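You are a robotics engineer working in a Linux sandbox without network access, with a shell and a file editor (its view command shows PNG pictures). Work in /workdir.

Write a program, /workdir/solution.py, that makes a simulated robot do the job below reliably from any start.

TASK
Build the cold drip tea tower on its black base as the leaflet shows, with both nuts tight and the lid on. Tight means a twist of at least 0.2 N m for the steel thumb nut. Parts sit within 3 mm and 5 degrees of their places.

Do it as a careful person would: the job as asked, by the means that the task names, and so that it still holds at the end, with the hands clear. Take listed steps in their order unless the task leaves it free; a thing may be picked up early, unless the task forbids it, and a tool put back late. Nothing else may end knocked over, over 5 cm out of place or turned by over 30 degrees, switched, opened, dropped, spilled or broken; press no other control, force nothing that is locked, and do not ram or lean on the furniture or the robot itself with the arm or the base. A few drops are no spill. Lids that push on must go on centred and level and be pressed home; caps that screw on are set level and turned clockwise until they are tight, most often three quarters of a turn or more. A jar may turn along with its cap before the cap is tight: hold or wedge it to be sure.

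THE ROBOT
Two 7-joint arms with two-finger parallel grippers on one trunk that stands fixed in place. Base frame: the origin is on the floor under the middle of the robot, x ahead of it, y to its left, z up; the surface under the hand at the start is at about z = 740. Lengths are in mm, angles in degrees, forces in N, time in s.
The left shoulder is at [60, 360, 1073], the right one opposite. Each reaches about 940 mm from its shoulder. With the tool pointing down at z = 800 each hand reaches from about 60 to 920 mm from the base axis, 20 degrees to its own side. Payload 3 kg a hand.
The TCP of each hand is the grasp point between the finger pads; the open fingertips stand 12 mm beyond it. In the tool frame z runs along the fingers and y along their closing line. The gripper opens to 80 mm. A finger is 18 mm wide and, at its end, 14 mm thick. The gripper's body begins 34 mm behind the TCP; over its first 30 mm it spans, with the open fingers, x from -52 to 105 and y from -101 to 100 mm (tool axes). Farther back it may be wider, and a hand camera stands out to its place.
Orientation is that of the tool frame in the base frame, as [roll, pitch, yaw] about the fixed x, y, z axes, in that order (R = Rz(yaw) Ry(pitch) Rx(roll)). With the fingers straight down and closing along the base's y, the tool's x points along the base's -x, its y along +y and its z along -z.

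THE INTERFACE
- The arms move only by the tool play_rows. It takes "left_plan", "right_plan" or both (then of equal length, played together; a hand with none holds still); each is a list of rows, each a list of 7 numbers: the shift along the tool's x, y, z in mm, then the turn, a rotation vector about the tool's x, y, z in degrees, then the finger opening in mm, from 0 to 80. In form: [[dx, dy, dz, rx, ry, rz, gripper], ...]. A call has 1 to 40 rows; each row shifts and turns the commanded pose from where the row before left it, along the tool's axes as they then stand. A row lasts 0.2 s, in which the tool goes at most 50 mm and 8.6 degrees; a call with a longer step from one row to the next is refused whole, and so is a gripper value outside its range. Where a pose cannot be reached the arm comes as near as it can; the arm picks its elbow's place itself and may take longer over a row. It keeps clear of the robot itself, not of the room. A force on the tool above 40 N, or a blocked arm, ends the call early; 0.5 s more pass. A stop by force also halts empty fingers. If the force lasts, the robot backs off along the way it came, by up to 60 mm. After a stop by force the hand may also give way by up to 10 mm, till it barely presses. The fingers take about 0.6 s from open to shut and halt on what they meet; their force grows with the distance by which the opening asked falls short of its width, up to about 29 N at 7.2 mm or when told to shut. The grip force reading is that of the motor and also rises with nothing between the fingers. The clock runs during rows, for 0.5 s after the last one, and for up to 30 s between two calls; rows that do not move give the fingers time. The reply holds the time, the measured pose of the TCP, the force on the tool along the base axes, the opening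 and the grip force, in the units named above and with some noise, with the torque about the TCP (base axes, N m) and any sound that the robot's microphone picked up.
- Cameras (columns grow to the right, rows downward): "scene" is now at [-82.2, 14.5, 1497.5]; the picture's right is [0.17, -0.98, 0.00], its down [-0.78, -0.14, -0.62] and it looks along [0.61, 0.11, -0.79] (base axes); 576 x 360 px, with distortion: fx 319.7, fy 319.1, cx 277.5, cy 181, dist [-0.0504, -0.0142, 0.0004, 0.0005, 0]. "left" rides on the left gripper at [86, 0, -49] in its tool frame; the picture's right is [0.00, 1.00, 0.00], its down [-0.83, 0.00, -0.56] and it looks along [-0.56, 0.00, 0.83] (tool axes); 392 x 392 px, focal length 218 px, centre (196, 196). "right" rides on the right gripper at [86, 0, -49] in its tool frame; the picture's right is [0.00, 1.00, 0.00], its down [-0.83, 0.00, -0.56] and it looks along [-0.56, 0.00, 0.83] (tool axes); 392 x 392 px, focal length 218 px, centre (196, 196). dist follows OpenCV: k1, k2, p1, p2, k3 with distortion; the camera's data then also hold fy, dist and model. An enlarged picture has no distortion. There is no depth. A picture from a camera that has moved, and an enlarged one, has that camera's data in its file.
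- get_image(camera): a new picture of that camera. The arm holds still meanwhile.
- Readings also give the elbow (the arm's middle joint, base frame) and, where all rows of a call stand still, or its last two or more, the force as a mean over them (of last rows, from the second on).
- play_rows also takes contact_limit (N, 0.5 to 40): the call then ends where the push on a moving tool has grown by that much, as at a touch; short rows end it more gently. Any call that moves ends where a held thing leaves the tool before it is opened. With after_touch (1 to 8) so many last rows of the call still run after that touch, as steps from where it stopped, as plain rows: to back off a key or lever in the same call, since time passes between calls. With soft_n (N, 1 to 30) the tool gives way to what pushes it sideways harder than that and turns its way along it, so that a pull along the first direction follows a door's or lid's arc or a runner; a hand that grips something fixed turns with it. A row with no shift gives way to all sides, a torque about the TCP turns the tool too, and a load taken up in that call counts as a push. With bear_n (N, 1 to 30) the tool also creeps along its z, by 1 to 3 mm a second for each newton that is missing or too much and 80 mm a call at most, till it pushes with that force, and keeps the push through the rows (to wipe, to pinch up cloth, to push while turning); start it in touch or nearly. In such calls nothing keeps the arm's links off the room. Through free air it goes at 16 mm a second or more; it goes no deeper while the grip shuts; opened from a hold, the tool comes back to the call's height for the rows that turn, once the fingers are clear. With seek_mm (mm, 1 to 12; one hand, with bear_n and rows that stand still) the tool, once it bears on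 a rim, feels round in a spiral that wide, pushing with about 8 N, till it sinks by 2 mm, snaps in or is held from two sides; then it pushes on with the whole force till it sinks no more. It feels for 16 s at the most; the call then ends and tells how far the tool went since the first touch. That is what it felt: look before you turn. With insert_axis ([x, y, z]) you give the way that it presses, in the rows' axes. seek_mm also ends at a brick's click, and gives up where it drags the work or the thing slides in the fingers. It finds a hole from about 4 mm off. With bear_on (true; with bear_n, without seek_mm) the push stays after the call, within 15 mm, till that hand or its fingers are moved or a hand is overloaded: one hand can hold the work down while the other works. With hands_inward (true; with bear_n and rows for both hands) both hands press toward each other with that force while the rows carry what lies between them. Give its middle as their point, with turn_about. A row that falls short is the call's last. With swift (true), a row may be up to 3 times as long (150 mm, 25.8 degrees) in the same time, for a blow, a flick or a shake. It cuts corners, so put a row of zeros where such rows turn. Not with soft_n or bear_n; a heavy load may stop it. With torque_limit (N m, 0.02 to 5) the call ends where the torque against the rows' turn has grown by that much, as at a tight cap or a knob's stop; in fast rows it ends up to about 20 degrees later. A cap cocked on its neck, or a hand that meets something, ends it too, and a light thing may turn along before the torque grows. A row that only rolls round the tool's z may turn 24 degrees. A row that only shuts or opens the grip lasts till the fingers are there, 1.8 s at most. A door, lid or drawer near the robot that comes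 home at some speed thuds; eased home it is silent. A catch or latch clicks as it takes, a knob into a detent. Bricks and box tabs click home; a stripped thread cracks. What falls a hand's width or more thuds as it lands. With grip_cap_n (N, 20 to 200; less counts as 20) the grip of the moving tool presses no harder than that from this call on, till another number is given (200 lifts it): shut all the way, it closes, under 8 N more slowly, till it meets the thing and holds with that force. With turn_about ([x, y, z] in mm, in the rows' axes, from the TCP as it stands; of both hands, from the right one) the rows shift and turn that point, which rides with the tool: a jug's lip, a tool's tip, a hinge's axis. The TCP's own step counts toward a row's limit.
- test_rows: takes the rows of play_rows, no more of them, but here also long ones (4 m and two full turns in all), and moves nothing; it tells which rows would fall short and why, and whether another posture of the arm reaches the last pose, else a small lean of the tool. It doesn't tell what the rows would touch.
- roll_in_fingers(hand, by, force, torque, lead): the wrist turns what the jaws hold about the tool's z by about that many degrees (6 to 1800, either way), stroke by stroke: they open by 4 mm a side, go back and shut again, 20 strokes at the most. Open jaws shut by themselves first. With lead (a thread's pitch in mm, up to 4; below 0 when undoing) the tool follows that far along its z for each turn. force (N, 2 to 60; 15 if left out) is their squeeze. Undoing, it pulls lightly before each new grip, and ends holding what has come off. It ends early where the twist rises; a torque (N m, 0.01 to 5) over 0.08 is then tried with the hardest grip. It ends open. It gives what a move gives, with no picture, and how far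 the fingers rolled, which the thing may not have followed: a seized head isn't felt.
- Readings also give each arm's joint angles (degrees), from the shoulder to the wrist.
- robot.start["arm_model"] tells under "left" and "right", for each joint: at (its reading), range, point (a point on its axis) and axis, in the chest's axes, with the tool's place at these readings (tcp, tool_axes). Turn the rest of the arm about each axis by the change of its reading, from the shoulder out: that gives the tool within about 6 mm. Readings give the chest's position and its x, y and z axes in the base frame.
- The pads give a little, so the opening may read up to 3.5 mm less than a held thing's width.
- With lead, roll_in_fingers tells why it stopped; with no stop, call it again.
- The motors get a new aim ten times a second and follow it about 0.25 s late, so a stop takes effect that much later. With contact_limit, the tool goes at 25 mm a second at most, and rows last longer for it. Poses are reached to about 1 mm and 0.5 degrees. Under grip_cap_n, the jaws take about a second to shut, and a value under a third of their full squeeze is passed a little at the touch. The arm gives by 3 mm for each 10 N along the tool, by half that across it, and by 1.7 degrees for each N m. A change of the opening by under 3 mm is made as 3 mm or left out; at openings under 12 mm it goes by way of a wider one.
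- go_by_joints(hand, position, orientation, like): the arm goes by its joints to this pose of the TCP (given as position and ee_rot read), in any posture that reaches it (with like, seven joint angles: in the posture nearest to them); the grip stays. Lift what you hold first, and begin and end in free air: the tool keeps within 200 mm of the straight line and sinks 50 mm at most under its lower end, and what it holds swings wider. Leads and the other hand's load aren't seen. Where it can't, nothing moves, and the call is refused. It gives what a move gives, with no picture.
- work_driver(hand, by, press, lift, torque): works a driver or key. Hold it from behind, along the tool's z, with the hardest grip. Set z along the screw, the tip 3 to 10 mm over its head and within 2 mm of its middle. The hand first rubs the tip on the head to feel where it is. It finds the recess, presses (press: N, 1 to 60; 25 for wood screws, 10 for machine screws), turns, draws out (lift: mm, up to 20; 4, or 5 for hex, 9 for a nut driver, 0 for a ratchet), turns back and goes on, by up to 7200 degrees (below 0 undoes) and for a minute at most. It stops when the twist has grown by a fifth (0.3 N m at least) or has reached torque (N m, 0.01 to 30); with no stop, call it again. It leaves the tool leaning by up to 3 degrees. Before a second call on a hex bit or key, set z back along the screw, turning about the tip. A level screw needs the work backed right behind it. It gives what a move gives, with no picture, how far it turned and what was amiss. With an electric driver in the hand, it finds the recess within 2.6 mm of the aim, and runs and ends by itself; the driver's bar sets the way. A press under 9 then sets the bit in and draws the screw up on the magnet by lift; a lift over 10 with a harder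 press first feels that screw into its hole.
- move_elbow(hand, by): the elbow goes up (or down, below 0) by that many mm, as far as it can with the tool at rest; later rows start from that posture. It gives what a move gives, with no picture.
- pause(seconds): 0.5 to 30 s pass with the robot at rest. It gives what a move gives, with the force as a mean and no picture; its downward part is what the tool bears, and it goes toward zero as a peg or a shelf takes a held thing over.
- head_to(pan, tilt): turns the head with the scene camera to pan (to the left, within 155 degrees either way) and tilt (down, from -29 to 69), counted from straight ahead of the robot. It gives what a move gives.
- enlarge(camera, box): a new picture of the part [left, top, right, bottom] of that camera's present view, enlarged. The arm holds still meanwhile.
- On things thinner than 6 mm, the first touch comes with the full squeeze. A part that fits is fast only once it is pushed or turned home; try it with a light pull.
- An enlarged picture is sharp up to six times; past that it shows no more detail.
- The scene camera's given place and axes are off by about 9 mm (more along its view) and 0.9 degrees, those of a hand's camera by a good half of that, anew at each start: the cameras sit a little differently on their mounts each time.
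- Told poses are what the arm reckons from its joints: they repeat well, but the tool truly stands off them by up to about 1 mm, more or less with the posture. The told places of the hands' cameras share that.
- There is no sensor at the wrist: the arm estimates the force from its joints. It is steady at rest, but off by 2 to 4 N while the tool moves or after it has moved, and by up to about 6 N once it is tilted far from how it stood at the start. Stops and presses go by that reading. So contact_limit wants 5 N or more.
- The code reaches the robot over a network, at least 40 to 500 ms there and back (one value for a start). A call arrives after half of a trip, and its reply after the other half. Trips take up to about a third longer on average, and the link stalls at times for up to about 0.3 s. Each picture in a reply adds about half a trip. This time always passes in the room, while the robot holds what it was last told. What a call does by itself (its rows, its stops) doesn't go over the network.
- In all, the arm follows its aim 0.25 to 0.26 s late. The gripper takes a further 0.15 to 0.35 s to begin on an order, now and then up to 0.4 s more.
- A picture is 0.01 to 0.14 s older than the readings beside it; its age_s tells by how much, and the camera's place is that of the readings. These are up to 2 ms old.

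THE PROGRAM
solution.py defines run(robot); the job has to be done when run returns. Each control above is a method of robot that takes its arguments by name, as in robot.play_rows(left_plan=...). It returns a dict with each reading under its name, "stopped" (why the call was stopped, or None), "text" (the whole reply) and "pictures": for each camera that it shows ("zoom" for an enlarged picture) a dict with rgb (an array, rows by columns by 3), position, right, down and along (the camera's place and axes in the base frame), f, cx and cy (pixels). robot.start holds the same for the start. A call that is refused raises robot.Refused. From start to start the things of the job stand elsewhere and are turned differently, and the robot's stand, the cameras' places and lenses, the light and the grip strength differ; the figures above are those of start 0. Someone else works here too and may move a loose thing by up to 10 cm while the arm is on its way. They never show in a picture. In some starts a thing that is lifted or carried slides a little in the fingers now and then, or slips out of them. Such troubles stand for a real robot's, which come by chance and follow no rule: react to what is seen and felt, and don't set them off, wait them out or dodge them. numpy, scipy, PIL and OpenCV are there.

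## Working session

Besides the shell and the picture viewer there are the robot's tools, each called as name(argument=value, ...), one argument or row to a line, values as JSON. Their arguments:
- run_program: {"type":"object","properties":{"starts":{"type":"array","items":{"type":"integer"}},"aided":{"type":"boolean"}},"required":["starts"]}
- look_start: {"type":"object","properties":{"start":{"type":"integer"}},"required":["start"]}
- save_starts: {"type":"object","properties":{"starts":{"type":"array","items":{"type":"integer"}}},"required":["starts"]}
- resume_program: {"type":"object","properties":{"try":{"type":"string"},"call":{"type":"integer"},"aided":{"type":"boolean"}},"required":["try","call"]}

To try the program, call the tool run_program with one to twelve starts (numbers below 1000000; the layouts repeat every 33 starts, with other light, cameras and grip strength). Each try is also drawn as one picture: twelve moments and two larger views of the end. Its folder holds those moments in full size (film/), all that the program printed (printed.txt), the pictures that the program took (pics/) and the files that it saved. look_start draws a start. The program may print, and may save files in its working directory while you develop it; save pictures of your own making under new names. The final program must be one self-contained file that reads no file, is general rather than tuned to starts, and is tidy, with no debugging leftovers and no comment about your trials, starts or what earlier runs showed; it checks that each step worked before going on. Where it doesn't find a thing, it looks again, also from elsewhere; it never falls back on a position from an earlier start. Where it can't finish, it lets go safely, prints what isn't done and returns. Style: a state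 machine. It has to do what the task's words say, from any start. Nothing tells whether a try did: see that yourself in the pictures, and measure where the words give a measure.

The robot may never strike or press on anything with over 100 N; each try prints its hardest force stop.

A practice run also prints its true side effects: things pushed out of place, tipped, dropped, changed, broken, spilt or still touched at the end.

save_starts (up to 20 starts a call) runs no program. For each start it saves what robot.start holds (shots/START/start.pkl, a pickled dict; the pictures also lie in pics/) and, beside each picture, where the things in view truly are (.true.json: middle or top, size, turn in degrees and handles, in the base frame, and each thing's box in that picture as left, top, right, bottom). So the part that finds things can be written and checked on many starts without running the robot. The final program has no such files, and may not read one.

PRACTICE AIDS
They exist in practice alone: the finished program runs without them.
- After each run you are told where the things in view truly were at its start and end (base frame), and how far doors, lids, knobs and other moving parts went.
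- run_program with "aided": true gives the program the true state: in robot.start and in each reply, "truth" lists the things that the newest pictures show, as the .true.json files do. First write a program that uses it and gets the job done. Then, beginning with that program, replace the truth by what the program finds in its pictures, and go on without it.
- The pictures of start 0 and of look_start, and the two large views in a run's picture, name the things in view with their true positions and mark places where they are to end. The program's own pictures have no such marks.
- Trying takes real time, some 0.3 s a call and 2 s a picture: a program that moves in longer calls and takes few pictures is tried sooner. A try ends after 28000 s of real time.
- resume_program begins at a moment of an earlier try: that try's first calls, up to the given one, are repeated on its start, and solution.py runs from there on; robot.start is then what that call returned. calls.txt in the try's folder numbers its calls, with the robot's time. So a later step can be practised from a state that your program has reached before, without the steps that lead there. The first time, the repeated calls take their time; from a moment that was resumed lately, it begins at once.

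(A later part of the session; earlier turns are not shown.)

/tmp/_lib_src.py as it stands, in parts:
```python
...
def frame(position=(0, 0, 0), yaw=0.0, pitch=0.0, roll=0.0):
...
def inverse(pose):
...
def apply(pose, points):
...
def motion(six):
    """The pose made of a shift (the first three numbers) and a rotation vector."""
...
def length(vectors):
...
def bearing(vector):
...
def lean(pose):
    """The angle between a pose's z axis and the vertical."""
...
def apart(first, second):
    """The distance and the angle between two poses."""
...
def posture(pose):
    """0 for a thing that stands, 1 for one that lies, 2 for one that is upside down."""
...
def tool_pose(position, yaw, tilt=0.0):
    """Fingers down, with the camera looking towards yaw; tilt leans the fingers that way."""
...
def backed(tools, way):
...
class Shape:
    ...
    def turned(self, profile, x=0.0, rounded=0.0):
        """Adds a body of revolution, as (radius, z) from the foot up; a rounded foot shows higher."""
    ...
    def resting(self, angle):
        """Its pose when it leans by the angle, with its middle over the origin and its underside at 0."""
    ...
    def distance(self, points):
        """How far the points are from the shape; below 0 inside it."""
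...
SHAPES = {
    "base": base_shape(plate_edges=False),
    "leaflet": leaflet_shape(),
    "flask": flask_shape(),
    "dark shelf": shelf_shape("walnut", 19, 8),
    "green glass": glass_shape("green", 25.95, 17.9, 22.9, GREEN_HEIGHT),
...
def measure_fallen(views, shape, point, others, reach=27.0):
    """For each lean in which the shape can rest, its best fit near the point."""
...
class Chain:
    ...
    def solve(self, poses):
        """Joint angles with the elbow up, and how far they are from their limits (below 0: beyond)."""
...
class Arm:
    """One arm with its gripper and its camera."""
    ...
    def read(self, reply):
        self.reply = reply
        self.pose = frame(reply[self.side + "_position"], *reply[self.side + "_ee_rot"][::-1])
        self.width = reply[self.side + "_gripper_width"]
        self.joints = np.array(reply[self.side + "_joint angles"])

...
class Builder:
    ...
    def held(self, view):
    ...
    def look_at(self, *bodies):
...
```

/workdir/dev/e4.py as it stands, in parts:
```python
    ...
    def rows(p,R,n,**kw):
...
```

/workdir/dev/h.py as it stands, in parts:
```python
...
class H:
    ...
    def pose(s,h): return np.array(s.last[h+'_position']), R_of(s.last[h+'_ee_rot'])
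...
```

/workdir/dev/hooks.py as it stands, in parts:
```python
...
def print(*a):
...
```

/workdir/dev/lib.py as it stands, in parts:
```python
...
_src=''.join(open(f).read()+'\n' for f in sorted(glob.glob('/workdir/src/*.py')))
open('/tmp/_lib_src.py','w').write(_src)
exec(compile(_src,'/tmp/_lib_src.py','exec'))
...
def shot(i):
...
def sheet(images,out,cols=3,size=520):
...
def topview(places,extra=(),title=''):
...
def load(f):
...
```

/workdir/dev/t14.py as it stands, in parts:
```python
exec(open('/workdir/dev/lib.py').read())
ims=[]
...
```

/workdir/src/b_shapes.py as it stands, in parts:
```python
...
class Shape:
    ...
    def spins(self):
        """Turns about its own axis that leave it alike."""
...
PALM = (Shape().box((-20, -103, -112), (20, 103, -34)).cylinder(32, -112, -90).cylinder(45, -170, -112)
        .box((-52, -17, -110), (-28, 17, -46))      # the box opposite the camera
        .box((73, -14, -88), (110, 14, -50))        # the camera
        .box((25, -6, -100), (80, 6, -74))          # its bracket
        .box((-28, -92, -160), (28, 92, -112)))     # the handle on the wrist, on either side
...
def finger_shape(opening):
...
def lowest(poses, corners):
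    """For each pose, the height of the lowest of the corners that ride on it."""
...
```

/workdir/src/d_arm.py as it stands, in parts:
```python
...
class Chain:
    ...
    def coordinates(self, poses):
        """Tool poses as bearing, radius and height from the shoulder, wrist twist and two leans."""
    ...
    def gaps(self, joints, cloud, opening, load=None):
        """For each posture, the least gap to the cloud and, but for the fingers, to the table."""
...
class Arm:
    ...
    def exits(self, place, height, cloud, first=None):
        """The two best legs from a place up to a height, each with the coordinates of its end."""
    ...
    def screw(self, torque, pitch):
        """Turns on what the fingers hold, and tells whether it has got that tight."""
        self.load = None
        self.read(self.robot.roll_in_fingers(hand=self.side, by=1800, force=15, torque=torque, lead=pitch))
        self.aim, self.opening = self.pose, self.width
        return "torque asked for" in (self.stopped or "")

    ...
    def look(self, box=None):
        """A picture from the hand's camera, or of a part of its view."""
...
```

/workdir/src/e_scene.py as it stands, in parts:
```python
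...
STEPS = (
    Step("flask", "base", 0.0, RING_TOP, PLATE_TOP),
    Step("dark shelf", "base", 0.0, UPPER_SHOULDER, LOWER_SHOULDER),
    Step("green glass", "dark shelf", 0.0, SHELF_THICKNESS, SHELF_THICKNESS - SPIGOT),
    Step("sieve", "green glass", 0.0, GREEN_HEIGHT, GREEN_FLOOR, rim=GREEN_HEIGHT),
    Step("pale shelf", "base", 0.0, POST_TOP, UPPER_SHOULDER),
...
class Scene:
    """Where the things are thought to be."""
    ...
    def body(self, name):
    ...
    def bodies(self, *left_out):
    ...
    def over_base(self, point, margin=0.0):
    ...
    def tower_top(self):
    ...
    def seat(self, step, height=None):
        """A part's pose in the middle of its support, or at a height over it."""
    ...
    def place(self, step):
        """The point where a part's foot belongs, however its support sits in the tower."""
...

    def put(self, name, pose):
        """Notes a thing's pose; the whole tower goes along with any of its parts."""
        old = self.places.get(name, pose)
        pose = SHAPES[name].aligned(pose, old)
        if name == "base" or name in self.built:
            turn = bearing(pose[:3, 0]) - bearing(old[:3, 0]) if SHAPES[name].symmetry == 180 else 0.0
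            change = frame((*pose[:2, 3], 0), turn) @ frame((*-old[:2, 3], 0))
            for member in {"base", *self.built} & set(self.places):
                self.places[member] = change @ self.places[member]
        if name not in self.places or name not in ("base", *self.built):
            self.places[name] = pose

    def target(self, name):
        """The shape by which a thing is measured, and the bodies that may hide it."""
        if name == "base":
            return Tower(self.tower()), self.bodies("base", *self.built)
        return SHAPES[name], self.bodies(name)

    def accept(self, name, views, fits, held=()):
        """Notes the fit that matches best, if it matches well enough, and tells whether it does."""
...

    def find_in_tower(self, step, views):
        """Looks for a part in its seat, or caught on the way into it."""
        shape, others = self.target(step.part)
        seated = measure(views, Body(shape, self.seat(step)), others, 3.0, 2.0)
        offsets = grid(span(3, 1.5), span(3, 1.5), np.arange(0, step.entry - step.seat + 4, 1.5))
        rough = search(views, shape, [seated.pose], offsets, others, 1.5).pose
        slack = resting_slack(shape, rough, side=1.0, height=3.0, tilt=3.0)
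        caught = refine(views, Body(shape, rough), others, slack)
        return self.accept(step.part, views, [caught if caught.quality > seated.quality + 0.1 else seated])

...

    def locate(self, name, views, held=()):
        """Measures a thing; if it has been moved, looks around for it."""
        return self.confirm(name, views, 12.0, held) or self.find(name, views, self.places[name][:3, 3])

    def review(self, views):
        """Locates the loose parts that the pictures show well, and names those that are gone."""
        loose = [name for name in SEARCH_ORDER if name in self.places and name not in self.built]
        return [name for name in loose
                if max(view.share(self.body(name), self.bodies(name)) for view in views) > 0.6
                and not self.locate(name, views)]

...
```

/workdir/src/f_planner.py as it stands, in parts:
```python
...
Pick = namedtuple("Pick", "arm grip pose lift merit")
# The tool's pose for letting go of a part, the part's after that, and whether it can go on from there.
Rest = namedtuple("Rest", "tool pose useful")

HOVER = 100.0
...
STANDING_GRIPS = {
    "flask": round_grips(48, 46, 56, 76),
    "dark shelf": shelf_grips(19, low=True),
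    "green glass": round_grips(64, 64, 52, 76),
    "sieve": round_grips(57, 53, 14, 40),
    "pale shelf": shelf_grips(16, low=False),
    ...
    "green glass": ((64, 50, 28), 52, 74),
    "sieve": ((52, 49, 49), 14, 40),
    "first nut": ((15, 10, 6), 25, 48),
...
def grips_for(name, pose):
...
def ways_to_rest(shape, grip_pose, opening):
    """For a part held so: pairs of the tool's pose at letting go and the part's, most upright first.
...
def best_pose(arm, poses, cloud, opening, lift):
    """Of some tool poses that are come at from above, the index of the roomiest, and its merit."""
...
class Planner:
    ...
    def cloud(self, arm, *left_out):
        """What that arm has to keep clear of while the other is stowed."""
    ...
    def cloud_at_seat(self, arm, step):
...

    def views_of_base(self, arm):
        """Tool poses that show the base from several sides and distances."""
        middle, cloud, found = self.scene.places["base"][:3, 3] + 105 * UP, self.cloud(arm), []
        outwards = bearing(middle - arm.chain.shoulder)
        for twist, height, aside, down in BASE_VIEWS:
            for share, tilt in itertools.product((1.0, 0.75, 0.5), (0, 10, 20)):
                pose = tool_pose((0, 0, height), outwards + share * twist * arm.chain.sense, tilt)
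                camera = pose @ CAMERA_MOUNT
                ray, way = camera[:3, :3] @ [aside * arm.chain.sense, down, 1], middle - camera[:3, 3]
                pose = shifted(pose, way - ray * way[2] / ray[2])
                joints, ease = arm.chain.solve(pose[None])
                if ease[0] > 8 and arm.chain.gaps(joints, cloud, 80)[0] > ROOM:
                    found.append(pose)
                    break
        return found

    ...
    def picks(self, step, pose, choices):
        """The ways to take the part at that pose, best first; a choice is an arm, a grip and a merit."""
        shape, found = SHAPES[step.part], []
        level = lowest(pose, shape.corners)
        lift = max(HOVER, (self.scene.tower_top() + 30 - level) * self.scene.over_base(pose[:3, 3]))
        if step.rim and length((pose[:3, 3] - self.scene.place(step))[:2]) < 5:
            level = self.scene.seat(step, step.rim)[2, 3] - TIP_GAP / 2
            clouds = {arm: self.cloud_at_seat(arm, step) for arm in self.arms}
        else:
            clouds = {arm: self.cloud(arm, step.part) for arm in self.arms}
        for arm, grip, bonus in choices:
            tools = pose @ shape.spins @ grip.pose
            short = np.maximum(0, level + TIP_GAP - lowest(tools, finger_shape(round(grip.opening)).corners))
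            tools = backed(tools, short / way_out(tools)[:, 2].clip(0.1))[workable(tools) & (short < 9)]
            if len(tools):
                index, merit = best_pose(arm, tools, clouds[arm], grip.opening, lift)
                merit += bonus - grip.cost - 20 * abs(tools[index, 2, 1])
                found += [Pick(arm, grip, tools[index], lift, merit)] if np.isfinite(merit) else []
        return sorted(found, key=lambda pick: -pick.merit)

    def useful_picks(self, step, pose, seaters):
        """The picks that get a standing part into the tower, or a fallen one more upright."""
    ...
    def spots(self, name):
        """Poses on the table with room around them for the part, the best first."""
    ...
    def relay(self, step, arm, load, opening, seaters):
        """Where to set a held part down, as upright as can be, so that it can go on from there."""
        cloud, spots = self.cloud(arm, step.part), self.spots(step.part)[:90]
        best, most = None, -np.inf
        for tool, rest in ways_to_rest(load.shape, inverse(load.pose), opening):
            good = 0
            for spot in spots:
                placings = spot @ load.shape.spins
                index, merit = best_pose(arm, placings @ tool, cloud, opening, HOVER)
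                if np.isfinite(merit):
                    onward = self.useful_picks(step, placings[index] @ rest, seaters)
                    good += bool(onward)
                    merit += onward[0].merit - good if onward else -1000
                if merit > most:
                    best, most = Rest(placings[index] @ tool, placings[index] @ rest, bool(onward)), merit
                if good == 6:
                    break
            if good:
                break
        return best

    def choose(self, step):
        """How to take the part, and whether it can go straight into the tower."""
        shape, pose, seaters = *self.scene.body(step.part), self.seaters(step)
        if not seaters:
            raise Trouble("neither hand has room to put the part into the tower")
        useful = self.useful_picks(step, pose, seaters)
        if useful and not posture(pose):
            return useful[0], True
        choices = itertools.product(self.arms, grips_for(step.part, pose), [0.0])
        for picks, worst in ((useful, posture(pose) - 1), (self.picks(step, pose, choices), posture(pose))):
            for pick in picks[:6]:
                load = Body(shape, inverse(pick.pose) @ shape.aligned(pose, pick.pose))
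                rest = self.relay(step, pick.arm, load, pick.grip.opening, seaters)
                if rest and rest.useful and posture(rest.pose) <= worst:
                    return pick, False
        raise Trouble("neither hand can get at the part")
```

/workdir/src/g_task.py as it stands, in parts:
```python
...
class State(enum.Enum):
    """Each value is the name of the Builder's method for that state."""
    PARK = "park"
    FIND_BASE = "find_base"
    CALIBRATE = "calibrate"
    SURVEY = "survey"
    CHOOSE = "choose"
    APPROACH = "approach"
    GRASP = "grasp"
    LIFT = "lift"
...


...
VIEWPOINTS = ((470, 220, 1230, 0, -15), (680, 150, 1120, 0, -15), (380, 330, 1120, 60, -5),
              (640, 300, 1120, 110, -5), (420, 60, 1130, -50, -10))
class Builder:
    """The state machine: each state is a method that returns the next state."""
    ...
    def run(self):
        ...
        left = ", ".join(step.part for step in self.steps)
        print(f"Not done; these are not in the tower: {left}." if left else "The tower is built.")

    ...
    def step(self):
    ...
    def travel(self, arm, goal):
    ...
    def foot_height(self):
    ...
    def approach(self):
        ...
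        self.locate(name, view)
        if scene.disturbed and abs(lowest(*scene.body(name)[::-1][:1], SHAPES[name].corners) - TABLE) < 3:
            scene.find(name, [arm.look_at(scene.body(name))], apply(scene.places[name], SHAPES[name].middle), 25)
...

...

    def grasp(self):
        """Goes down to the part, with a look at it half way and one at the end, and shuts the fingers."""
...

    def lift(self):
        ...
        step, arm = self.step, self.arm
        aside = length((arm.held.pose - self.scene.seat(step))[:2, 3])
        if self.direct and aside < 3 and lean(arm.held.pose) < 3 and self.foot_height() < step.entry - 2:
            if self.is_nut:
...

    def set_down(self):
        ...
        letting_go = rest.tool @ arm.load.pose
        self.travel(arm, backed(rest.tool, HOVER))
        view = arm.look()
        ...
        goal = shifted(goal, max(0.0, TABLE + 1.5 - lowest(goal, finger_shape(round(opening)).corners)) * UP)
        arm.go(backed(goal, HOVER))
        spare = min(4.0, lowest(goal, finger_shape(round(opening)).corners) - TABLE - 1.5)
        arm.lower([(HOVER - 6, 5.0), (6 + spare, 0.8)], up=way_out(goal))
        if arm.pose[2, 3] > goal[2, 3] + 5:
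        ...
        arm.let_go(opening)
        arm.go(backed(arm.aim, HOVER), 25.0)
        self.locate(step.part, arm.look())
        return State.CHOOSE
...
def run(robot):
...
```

```bash
cd /workdir && python3 - <<'EOF'
def sub(f, old, new):
    s=open(f).read(); assert s.count(old)==1,(f,old,s.count(old)); open(f,'w').write(s.replace(old,new))
G='src/g_task.py'
s=open(G).read()
a=s.index('        if scene.disturbed and abs(lowest('); b=s.index('    def grasp(self):')
s=s[:a]+'''        if scene.disturbed and not scene.in_seat(self.step, scene.places[name]):
            scene.inspect(name, [arm.look_at(scene.body(name))])
        moved = max(apart(pose, scene.places[other])[0] for other, pose in planned.items())
        if max(moved, self.follow_part(planned[name])) > 8:
            return State.CHOOSE
        return State.GRASP

    def follow_part(self, before):
        """Moves the pick along with the part's newly measured pose, and tells by how much it turned."""
        now = self.scene.places[self.step.part]
        turns = self.is_shelf or posture(now) == 1 or posture(now) != posture(before)
        change = now @ inverse(before) if turns else frame((now - before)[:3, 3])
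        self.pick = self.pick._replace(pose=change @ self.pick.pose)
        return apart(change, np.eye(4))[1]

'''+s[b:]
open(G,'w').write(s)
sub(G,'''        aside = length((arm.held.pose - self.scene.seat(step))[:2, 3])
        if self.direct and aside < 3 and lean(arm.held.pose) < 3 and self.foot_height() < step.entry - 2:''','''        if self.direct and self.scene.in_seat(step, arm.held.pose):''')
E='src/e_scene.py'
sub(E,'''    def put(self, name, pose):''','''    def in_seat(self, step, pose):
        """Whether a part at that pose has entered its seat."""
        foot = inverse(self.seat(step, step.entry)) @ pose
        return length(foot[:2, 3]) < 4 and step.seat - step.entry - 4 < foot[2, 3] < -2 and lean(foot) < 10

    def put(self, name, pose):''')
sub(E,'''    def locate(self, name, views, held=()):''','''    def inspect(self, name, views):
        """Decides anew in which way a part rests where it is."""
        (shape, others), pose = self.target(name), self.places[name]
        point = np.r_[apply(pose, shape.middle)[:2], lowest(pose, shape.corners)]
        self.accept(name, views, measure_fallen(views, shape, point, others, 9.0))

    def locate(self, name, views, held=()):''')
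sub('src/f_planner.py','''        if step.rim and length((pose[:3, 3] - self.scene.place(step))[:2]) < 5:''','''        if step.rim and self.scene.in_seat(step, pose):''')
EOF
cat > dev/dry.py <<'EOF'
"""dry.py all | fallen N [part] : kinematic dry run, vision replaced by the truth"""
exec(open('/workdir/dev/lib.py').read())
import io,contextlib
class Refused(Exception): pass
class Fake:
    Refused=Refused
    def __init__(s,start):
        s.start=start; s.r={k:v for k,v in start.items() if k not in('pictures',)}; s.calls=0; s.notes=[]; s.swings=0
        s.pose={a:frame(start[a+'_position'],*start[a+'_ee_rot'][::-1]) for a in('left','right')}
    def reply(s,side,joints,stopped=None):
        p=s.pose[side]; s.calls+=1
        s.r[side+'_position']=p[:3,3].copy(); s.r[side+'_ee_rot']=Rotation.from_matrix(p[:3,:3]).as_euler('xyz',degrees=True)
        s.r[side+'_joint angles']=joints; s.r['stopped']=stopped
        return dict(s.r)
    def arm(s,side): return s.b.arms[side=='right']
    def play_rows(s,left_plan=None,right_plan=None,**k):
        side='left' if left_plan else 'right'; rows=left_plan or right_plan; arm=s.arm(side); ps=[]
        for r in rows:
            if length(np.array(r[:3]))>50 or length(np.array(r[3:6]))>8.6: raise Refused(str(r))
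            s.pose[side]=s.pose[side]@motion(np.array(r[:6])); ps.append(s.pose[side])
        j,e=arm.chain.solve(np.array(ps))
        if e.min()<-3: s.notes.append(f'{s.state}:{s.b.steps[0].part} ease {e.min():.0f}')
        w=rows[-1][6]; pk=s.b.pick
        if pk and pk.arm is arm and (arm.load or s.state=='grasp') : w=max(w,pk.grip.width-1.5)
        s.r[side+'_gripper_width']=w
        if s.b.steps and 'base' in s.b.scene.places:
            st=s.b.step; g=arm.chain.gaps(j[::3],s.b.planner.cloud_at_seat(arm,st) if st.rim and st.support in s.b.scene.places else s.b.planner.cloud(arm,st.part),w).min()
            if g<1.5: s.notes.append(f'{s.state}:{st.part} gap {g:.1f}')
        return s.reply(side,j[-1])
    def go_by_joints(s,hand,position,orientation,like):
        s.pose[hand]=frame(position,*orientation[::-1]); s.swings+=1; return s.reply(hand,np.array(like))
    def roll_in_fingers(s,hand,**k):
        s.r[hand+'_gripper_width']=37; return s.reply(hand,s.r[hand+'_joint angles'],'torque asked for')
Arm.look=lambda *a,**k:None
for n in('locate','confirm','adjust','find_in_tower'): setattr(Scene,n,lambda *a,**k:True)
Scene.review=lambda *a:[]; Scene.inspect=lambda *a:None
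Builder.measure_load=lambda b,v:b.arm.held
def _cal(b):
    for arm in b.arms:
        vs=b.planner.views_of_base(arm)
        if len(vs)<5: b.robot.notes.append(f'{arm.side} {len(vs)} views')
        for p in vs: b.travel(arm,p)
    return State.SURVEY
def _survey(b):
    if len(b.scene.places)>1: return State.FINISH
    for x,y,z,yaw,tilt in VIEWPOINTS:
        for arm in b.arms[::-1]: b.travel(arm,tool_pose((x,y*arm.outwards,z),-yaw*arm.outwards,tilt))
        b.scene.places=dict(b.T)
    return State.CHOOSE
def _base(b): b.scene.places['base']=b.T['base']; return State.CALIBRATE
Builder.calibrate=_cal; Builder.survey=_survey; Builder.find_base=_base
for st in State:
    if st is not State.DONE:
        def w(name):
            f=getattr(Builder,name)
            def g(b):
                b.robot.state=name; r=f(b)
                if name=='approach': b.robot.picks.append(f"{b.step.part.replace(' glass','').replace(' shelf','')[:6]}:{b.arm.side[0]}{'' if b.direct else '*'}{b.pick.grip.width:.0f}/{180-lean(b.pick.pose):.0f}/L{lean(b.scene.places[b.step.part]):.0f}")
                return r
            setattr(Builder,name,g)
        w(st.value)
RouteGap=[]
_route=Arm.route
def make(i):
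    s,T=shot(i); r=Fake(s); b=r.b=Builder(r); b.T=T; r.picks=[]
    b.scene.table=cv2.convexHull(np.float32([[200,-400],[1100,-400],[1100,440],[200,440]]))
    return r,b,T
def go(r,b,tag):
    t=time.time(); o=io.StringIO()
    with contextlib.redirect_stdout(o): b.run()
    print(tag,f'{time.time()-t:.0f}s c{r.calls} sw{r.swings}',' '.join(p for p in r.picks if '*' in p or 'pale' in p or sys.argv[1]!='all'),sorted(set(r.notes)) or '',o.getvalue().replace('The tower is built.','').replace('\n',' | ')[:260],flush=True)
if sys.argv[1]=='all':
    for i in (range(33) if len(sys.argv)<3 else eval(sys.argv[2])):
        r,b,T=make(i); go(r,b,i)
elif sys.argv[1]=='fallen':
    for seed in eval(sys.argv[2]):
        rng=np.random.default_rng(seed); i=seed%33; r,b,T=make(i)
        k=rng.choice([0,2,3,5,7,8]) if len(sys.argv)<4 else [s.part for s in STEPS].index(sys.argv[3]); st=STEPS[k]; sh=SHAPES[st.part]
        b.scene.places=dict(T)
        for s in STEPS[:k]: b.scene.places[s.part]=b.scene.seat(s); b.scene.built.append(s.part)
        b.steps=[st]
        while True:
            ang=rng.choice(sh.leans[1:]); p=frame(T[st.part][:3,3]+[*rng.normal(size=2)*30,0],rng.uniform(0,360))@sh.resting(ang)
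            if min(o.shape.distance(apply(inverse(o.pose),apply(p,sh.corners))).min() for o in b.scene.bodies(st.part))>3: break
        b.scene.places[st.part]=p
        def park(b=b):
            for a in b.arms: b.robot.go_by_joints(a.side,a.home[:3,3],[180,0,180],a.chain.solve(a.home[None])[0][0]); a.read(dict(b.robot.r)); a.aim=a.pose
            return State.CHOOSE
        b.park=park
        go(r,b,f'{seed} r{min(length((p[:3,3]-a.chain.shoulder)[:2]) for a in b.arms):.0f}')
EOF
sed -i "s/    return T$/    return T/" dev/lib.py
python3 - <<'EOF'
s=open('/workdir/dev/lib.py').read()
s=s.replace("open('/tmp/_lib_src.py','w').write(_src)","open('/tmp/_lib_src.py','w').write(_src)")
open('/workdir/dev/lib.py','w').write(s)
EOF
timeout 550 python3 dev/dry.py all "range(0,4)"
```

```text
0 11s c331 sw169 dark:l*58/18/L0 pale:r*58/18/L0 pale:r58/0/L0   | 
1 25s c410 sw212 dark:l*58/33/L0 green:l*52/45/L0 pale:l*58/33/L0 pale:r58/0/L0 first :l*25/15/L0 second:r*25/30/L0   | 
2 24s c359 sw185 flask:l*56/15/L0 green:l*52/45/L0 pale:r58/0/L0 second:l*25/30/L0   | 
3 21s c360 sw186 flask:r*56/30/L0 green:l*52/15/L0 pale:r58/0/L0 second:l*25/30/L0   | 
```

```bash
cd /workdir && export OMP_NUM_THREADS=1 OPENBLAS_NUM_THREADS=1 && (timeout 560 python3 dev/dry.py all "range(4,19)" > /tmp/d1.txt 2>&1 & sleep 1; timeout 560 python3 dev/dry.py all "range(19,33)" > /tmp/d2.txt 2>&1; wait); cat /tmp/d1.txt /tmp/d2.txt | cut -c1-330
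```

```text
4 13s c368 sw206 dark:l*58/18/L0 green:l*52/30/L0 pale:l58/0/L0   | 
5 14s c346 sw184 flask:r*56/48/L0 pale:l*58/0/L0 pale:l58/0/L0   | 
6 18s c376 sw202 flask:r*56/48/L0 dark:l*58/18/L0 green:l*52/30/L0 pale:l58/0/L0   | 
7 12s c329 sw179 flask:l*56/15/L0 pale:l58/0/L0   | 
8 14s c327 sw165 pale:l*58/18/L0 pale:l58/0/L0 first :l*25/30/L0   | 
9 12s c328 sw178 flask:l*56/15/L0 pale:r58/0/L0   | 
10 17s c330 sw168 flask:l*56/15/L0 pale:l58/0/L0 second:l*25/15/L0   | 
11 18s c361 sw199 green:l*52/30/L0 pale:l58/0/L0 second:l*25/15/L0   | 
12 24s c380 sw206 dark:l*58/18/L0 green:r*52/15/L0 pale:l58/0/L0 lid:r*18/15/L0   | 
13 19s c371 sw197 flask:l*56/30/L0 dark:r*66/12/L0 green:r*52/30/L0 pale:r58/0/L0   | 
14 17s c375 sw201 dark:l*66/12/L0 green:l*52/30/L0 pale:l58/0/L0 first :l*25/15/L0   | 
15 21s c353 sw179 dark:r*58/18/L0 green:r*52/15/L0 pale:r58/0/L0 first :r*25/45/L0   | 
16 6s c280 sw142 pale:r58/0/L0   | 
Traceback (most recent call last):
  File "/workdir/dev/dry.py", line 74, in <module>
    r,b,T=make(i); go(r,b,i)
                   ~~^^^^^^^
  File "/workdir/dev/dry.py", line 70, in go
    with contextlib.redirect_stdout(o): b.run()
                                        ~~~~~^^
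  File "/tmp/_lib_src.py", line 1699, in run
    state = getattr(self, state.value)()
  File "/workdir/dev/dry.py", line 57, in g
    b.robot.state=name; r=f(b)
                          ~^^^
  File "/tmp/_lib_src.py", line 2032, in check
    if not scene.find_in_tower(step, [arm.look_at(scene.body(step.part))]):
                                                  ~~~~~~~~~~^^^^^^^^^^^
  File "/tmp/_lib_src.py", line 1266, in body
    return Body(SHAPES[name], self.places[name])
                              ~~~~~~~~~~~^^^^^^
KeyError: 'second nut'
19 6s c307 sw169 pale:r58/0/L0   | 
20 13s c332 sw170 dark:l*58/0/L0 green:r*52/45/L0 pale:l16/0/L0   | 
21 15s c361 sw199 flask:l*56/45/L0 green:l*52/15/L0 pale:l58/0/L0   | 
22 17s c340 sw166 dark:l*58/18/L0 green:l*52/45/L0 pale:r16/0/L0 first :r*25/30/L0   | 
23 14s c316 sw154 dark:l*58/33/L0 green:l*52/30/L0 pale:r58/0/L0   | 
24 9s c303 sw153 dark:r*65/0/L0 pale:r58/0/L0   | 
25 24s c359 sw185 flask:l*56/30/L0 green:l*52/45/L0 pale:r*70/22/L0 pale:r58/0/L0   | 
26 24s c393 sw219 flask:r*56/30/L0 green:l*52/30/L0 pale:l16/0/L0 second:l*25/30/L0   | 
27 18s c371 sw197 flask:r*56/15/L0 dark:l*58/18/L0 pale:l*58/18/L0 pale:l58/0/L0   | 
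28 23s c350 sw176 flask:r*56/15/L0 green:l*52/30/L0 pale:l58/0/L0 second:l*25/30/L0   | 
Traceback (most recent call last):
  File "/workdir/dev/dry.py", line 74, in <module>
    r,b,T=make(i); go(r,b,i)
                   ~~^^^^^^^
  File "/workdir/dev/dry.py", line 70, in go
    with contextlib.redirect_stdout(o): b.run()
                                        ~~~~~^^
  File "/tmp/_lib_src.py", line 1699, in run
    state = getattr(self, state.value)()
  File "/workdir/dev/dry.py", line 57, in g
    b.robot.state=name; r=f(b)
                          ~^^^
  File "/tmp/_lib_src.py", line 2032, in check
    if not scene.find_in_tower(step, [arm.look_at(scene.body(step.part))]):
                                                  ~~~~~~~~~~^^^^^^^^^^^
  File "/tmp/_lib_src.py", line 1266, in body
    return Body(SHAPES[name], self.places[name])
                              ~~~~~~~~~~~^^^^^^
KeyError: 'green glass'
```

```bash
cd /workdir && export OMP_NUM_THREADS=1 OPENBLAS_NUM_THREADS=1 && python3 - <<'EOF'
s=open('dev/dry.py').read()
s=s.replace("Scene.review=lambda","Scene.find_in_tower=lambda s,st,v:st.part in s.places\nScene.review=lambda")
open('dev/dry.py','w').write(s)
EOF
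(timeout 560 python3 dev/dry.py all "[17,18,32]" > /tmp/d1.txt 2>&1 & sleep 1; timeout 560 python3 dev/dry.py all "range(29,32)" > /tmp/d2.txt 2>&1; wait); cat /tmp/d1.txt /tmp/d2.txt | cut -c1-430; timeout 400 python3 dev/dry.py fallen "range(12)" | cut -c1-300
```

```text
17 10s c270 sw163 flask:r*56/30/L0 pale:r58/0/L0  approach, second nut: the right arm has no free way | Not done; these are not in the tower: second nut, blue glass, lid. | 
18 9s c317 sw167 pale:r*58/33/L0 pale:r58/0/L0   | 
32 13s c335 sw185 flask:l*56/15/L0 pale:l16/0/L0   | 
29 3s c154 sw120   choose, green glass: neither hand can get at the part | Not done; these are not in the tower: green glass, sieve, pale shelf, first nut, second nut, blue glass, lid. | 
30 11s c334 sw184 green:r*52/45/L0 pale:r58/0/L0   | 
31 17s c351 sw189 green:l*52/45/L0 pale:l58/0/L0 second:r*25/45/L0   | 
0 r562 8s c54 sw27 lid:l*59/50/L137 lid:r18/0/L0   | 
1 r392 273s c2 sw2   choose, sieve: neither hand can get at the part | Not done; these are not in the tower: sieve. | 
2 r376 9s c46 sw19 lid:r*59/50/L137 lid:r18/0/L0   | 
3 r329 5s c50 sw23 blue:r*58/15/L58 blue:l58/0/L0   | 
4 r394 15s c69 sw30 blue:l*58/45/L180 blue:l*58/38/L90 blue:r58/0/L0 ['set_down:blue glass gap 1.0']  | 
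5 r377 16s c69 sw30 blue:l*58/45/L180 blue:r*58/38/L90 blue:r58/0/L0 ['set_down:blue glass gap 1.0']  | 
```

```bash
cd /workdir && export OMP_NUM_THREADS=1 OPENBLAS_NUM_THREADS=1 && cat > /tmp/a.py <<'EOF'
import sys; sys.argv=['x','none']
exec(open('/workdir/dev/dry.py').read())
def setup(i,k):
    r,b,T=make(i); b.scene.places=dict(T)
    for s in STEPS[:k]: b.scene.places[s.part]=b.scene.seat(s); b.scene.built.append(s.part)
    b.steps=list(STEPS[k:]); return r,b,T
r,b,T=setup(17,6); pk,d=b.planner.choose(b.step); arm=pk.arm; goal=backed(pk.pose,pk.lift); print(arm.side,pk.pose[:3,3],180-lean(pk.pose),pk.merit,T['base'][:3,3])
c=arm.chain.coordinates(goal[None])[0]; print(c,arm.chain.solve(goal[None])); cloud=b.planner.cloud(arm)
print(arm.chain.gaps(arm.chain.solve(goal[None])[0],cloud,48))
for h in (1000,1100,1200): print(h,[(l.gap,e) for l,e in arm.exits(c,h,cloud)])
r,b,T=setup(29,2); p=T['green glass']; print(p[:3,3],[length((p[:3,3]-a.chain.shoulder)[:2]) for a in b.arms])
for arm in b.arms:
  for g in STANDING_GRIPS['green glass'][-4:]:
    tools=p@SHAPES['green glass'].spins@g.pose
    out=[]
    for h in (0,50,90,100):
        j,e=arm.chain.solve(backed(tools,h)); k=e.argmax(); out.append((round(e[k],1),round(arm.chain.gaps(j[k:k+1],b.planner.cloud(arm,'green glass'),76)[0],1)))
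    print(arm.side,g.cost,np.array(out).ravel())
sh=SHAPES['sieve']; p=sh.resting(106)
for g in grips_for('sieve',p)[1::2]:
    t=p@g.pose; print(round(lean(t)-180), f'short {2.5-lowest(t,finger_shape(40).corners):.1f} palm {lowest(t,PALM.corners):.0f}',[(round(180-lean(a)),round(lean(c))) for a,c in ways_to_rest(sh,g.pose,40)][:3])
EOF
python3 /tmp/a.py
```

```text
right [ 449. -117.  756.] 0.0 35.64169853841686 [450.   6. 740.]
[ 32.01 458.61 856.   205.99   0.     0.  ] (array([[  32.04,    8.69,    0.  ,  145.53,    0.01,   25.78, -205.98]]), array([3.02]))
[5.09]
1000 []
1100 []
1200 []
[911. 223. 740.] [np.float64(861.7694646063992), np.float64(1031.5875868427268)]
left 5.0 [ 26.8 -14.5  31.3  -3.4  33.3  10.4  33.6  15.2]
left 7.5 [ 29.  -32.9  35.9 -29.3  40.3 -10.9  40.7  -6.1]
left 7.5 [ 29.  -33.   36.  -10.8  40.2 -11.   40.7  -6.2]
left 14 [ 30.2 -40.6  36.3 -38.1  39.7  -7.5  40.5  -1.3]
right 5.0 [-465.  -327.4 -440.1 -206.7 -485.7 -108.8 -475.5 -261.9]
right 7.5 [-459.2 -367.5 -385.6 -288.9 -141.8    2.7 -130.8  -68.1]
right 7.5 [-458.3 -367.1 -387.  -289.7 -141.9    2.4 -141.8  -60.2]
right 14 [-431.9 -136.3 -450.1 -305.2 -137.8 -111.5 -125.3    9.1]
0 short 5.9 palm 43 [(10, 106), (20, 106)]
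-15 short 7.8 palm 36 [(5, 106), (5, 106)]
-15 short 7.8 palm 28 [(25, 106)]
-30 short 9.0 palm 22 [(20, 106), (10, 106)]
-30 short 8.7 palm -3 []
-38 short 9.3 palm 12 [(48, 0), (28, 106), (18, 106)]
-38 short 8.8 palm -20 []
-45 short 9.2 palm 4 [(41, 0), (35, 106), (25, 106)]
-45 short 8.7 palm -34 []
-50 short 9.1 palm -2 [(46, 0), (36, 0), (40, 106)]
-50 short 8.5 palm -43 []
```

```bash
cd /workdir && export OMP_NUM_THREADS=1 OPENBLAS_NUM_THREADS=1 && python3 - <<'EOF'
def sub(f, old, new):
    s=open(f).read(); assert s.count(old)==1,(f,old,s.count(old)); open(f,'w').write(s.replace(old,new))
P='src/f_planner.py'; G='src/g_task.py'
sub(P,'''# The tool's pose for letting go of a part, the part's after that, and whether it can go on from there.
Rest = namedtuple("Rest", "tool pose useful")''','''# tool is the tool's pose for letting go of a part, and pose the part's after that.
Rest = namedtuple("Rest", "tool pose lift useful")''')
sub(P,'''    def views_of_base(self, arm):''','''    def lift(self, point):
        """How far the hand has to rise from a part that rests at the point till it is free."""
        return max(HOVER, (self.scene.tower_top() + 30 - point[2]) * self.scene.over_base(point, 125))

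    def views_of_base(self, arm):''')
sub(P,'''        lift = max(HOVER, (self.scene.tower_top() + 30 - level) * self.scene.over_base(pose[:3, 3]))
''','''        lift = self.lift(np.r_[pose[:2, 3], level])
''')
sub(P,'(short < 9)]','(short < 10)]')
sub(P,'"sieve": ((52, 49, 49), 14, 40)','"sieve": ((49, 49, 49), 14, 40)')
s=open(P).read(); a=s.index('        cloud, spots = self.cloud(arm, step.part), self.spots'); b=s.index('    def choose(self, step):')
s=s[:a]+'''        cloud, spots = self.cloud(arm, step.part), self.spots(step.part)[:90]
        best, most = None, -np.inf
        for tool, resting in ways_to_rest(load.shape, inverse(load.pose), opening):
            good = tried = 0
            for spot in spots:
                placings, lift = spot @ load.shape.spins, self.lift(spot[:3, 3])
                index, merit = best_pose(arm, placings @ tool, cloud, opening, lift)
                if np.isfinite(merit):
                    onward = self.useful_picks(step, placings[index] @ resting, seaters)
                    good, tried = good + bool(onward), tried + 1
                    merit += onward[0].merit - good if onward else -1000
                    rest = Rest(placings[index] @ tool, placings[index] @ resting, lift, bool(onward))
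                    best, most = (rest, merit) if merit > most else (best, most)
                if good == 8 or tried == 24:
                    break
            if good:
                break
        return best

'''+s[b:]
open(P,'w').write(s)
sub(G,'self.travel(arm, backed(rest.tool, HOVER))','self.travel(arm, backed(rest.tool, rest.lift))')
sub(G,'arm.go(backed(goal, HOVER))','arm.go(backed(goal, rest.lift))')
sub(G,'[(HOVER - 6, 5.0), (6 + spare, 0.8)]','[(rest.lift - 6, 5.0), (6 + spare, 0.8)]')
sub(G,'''        arm.go(backed(arm.aim, HOVER), 25.0)
        self.locate(step.part, arm.look())''','''        arm.go(backed(arm.aim, rest.lift), 25.0)
        self.locate(step.part, arm.look())''')
EOF
cat > /tmp/a.py <<'EOF'
import sys; sys.argv=['x','none']
exec(open('/workdir/dev/dry.py').read())
def setup(i,k):
    r,b,T=make(i); b.scene.places=dict(T)
    for s in STEPS[:k]: b.scene.places[s.part]=b.scene.seat(s); b.scene.built.append(s.part)
    b.steps=list(STEPS[k:]); return r,b,T
r,b,T=setup(29,2); p=T['green glass']; arm=b.arms[0]
print(T['leaflet'][:3,3],bearing(T['leaflet'][:3,0]))
for g in STANDING_GRIPS['green glass'][1:]:
    tools=p@SHAPES['green glass'].spins@g.pose
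    J=[arm.chain.solve(backed(tools,h)) for h in (0,33,66,100)]
    e=np.min([j[1] for j in J],0); gp=np.min([arm.chain.gaps(j[0],b.planner.cloud(arm,'green glass'),76) for j in J],0)
    print(round(180-lean(g.pose)),[(k*10,round(e[k]),round(gp[k])) for k in range(36) if e[k]>-8 and gp[k]>-8])
sheet([topview(b.scene.places)],'v/m.png',1,600)
EOF
python3 /tmp/a.py
```

```text
[613.  283.  740.5] 0.0
15 []
15 []
30 [(300, 20, -6)]
30 [(120, 20, -6)]
45 []
45 []
48 []
```

View /workdir/v/m.png

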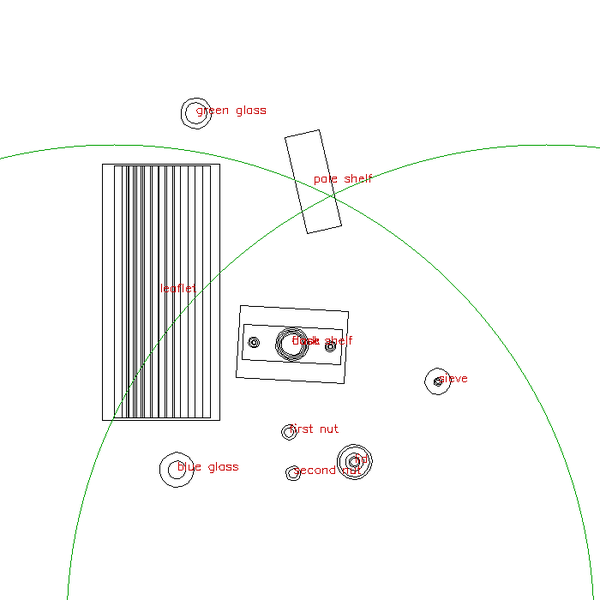

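```bash
cd /workdir && ls && wc -l src/*.py dev/*.py build.py && cat build.py
```

```text
build.py
dev
pics
runs
shots
solution.py
src
src_v1
start0
truth_all.txt
v
   125 src/a_geometry.py
   343 src/b_shapes.py
   432 src/c_vision.py
   324 src/d_arm.py
   170 src/e_scene.py
   244 src/f_planner.py
   443 src/g_task.py
   111 dev/ba.py
    38 dev/ba2.py
    28 dev/ba3.py
    41 dev/col.py
    91 dev/dry.py
    42 dev/e1.py
    17 dev/e2.py
    23 dev/e3.py
    43 dev/e4.py
    30 dev/e5.py
    62 dev/h.py
   137 dev/hooks.py
    53 dev/lib.py
    12 dev/mont.py
    19 dev/rect.py
    10 dev/t1.py
    37 dev/t10.py
    13 dev/t11.py
    14 dev/t12.py
     7 dev/t13.py
    18 dev/t14.py
    13 dev/t15.py
    15 dev/t2.py
    20 dev/t3.py
    35 dev/t4.py
    25 dev/t5.py
    20 dev/t6.py
    29 dev/t7.py
    12 dev/t8.py
    48 dev/t9.py
    13 build.py
  3157 total
"""python3 build.py [final] [quiet] [stop=state:part] [resume=runs/NNN_startS/sXXXX_state.pkl] [exp=file]"""
import sys,glob,pickle,re
opt=dict((a.split('=',1)+[1])[:2] for a in sys.argv[1:])
src='\n\n'.join(open(f).read().strip('\n')+'\n' for f in sorted(glob.glob('/workdir/src/*.py')))
if 'final' not in opt:
    res=None
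    if 'resume' in opt:
        d=pickle.load(open(opt['resume'],'rb')); n=int(re.search(r'start(\d+)',opt['resume']).group(1))
        s=pickle.load(open(f'/workdir/shots/{n%33}/start.pkl','rb')); s.pop('pictures'); d['start']=s; res=pickle.dumps(d)
    src+=f"\nVERBOSE={'quiet' not in opt}\nSTOP_AT={tuple(opt['stop'].replace('+',' ').split(':')) if 'stop' in opt else None}\nRESUME={res!r}\n"
    src+=open('/workdir/dev/hooks.py').read()
    if 'exp' in opt: src+=open(opt['exp']).read()
open('/workdir/solution.py','w').write(src); compile(src,'solution.py','exec'); print(len(src.split('\n')),'lines')
```

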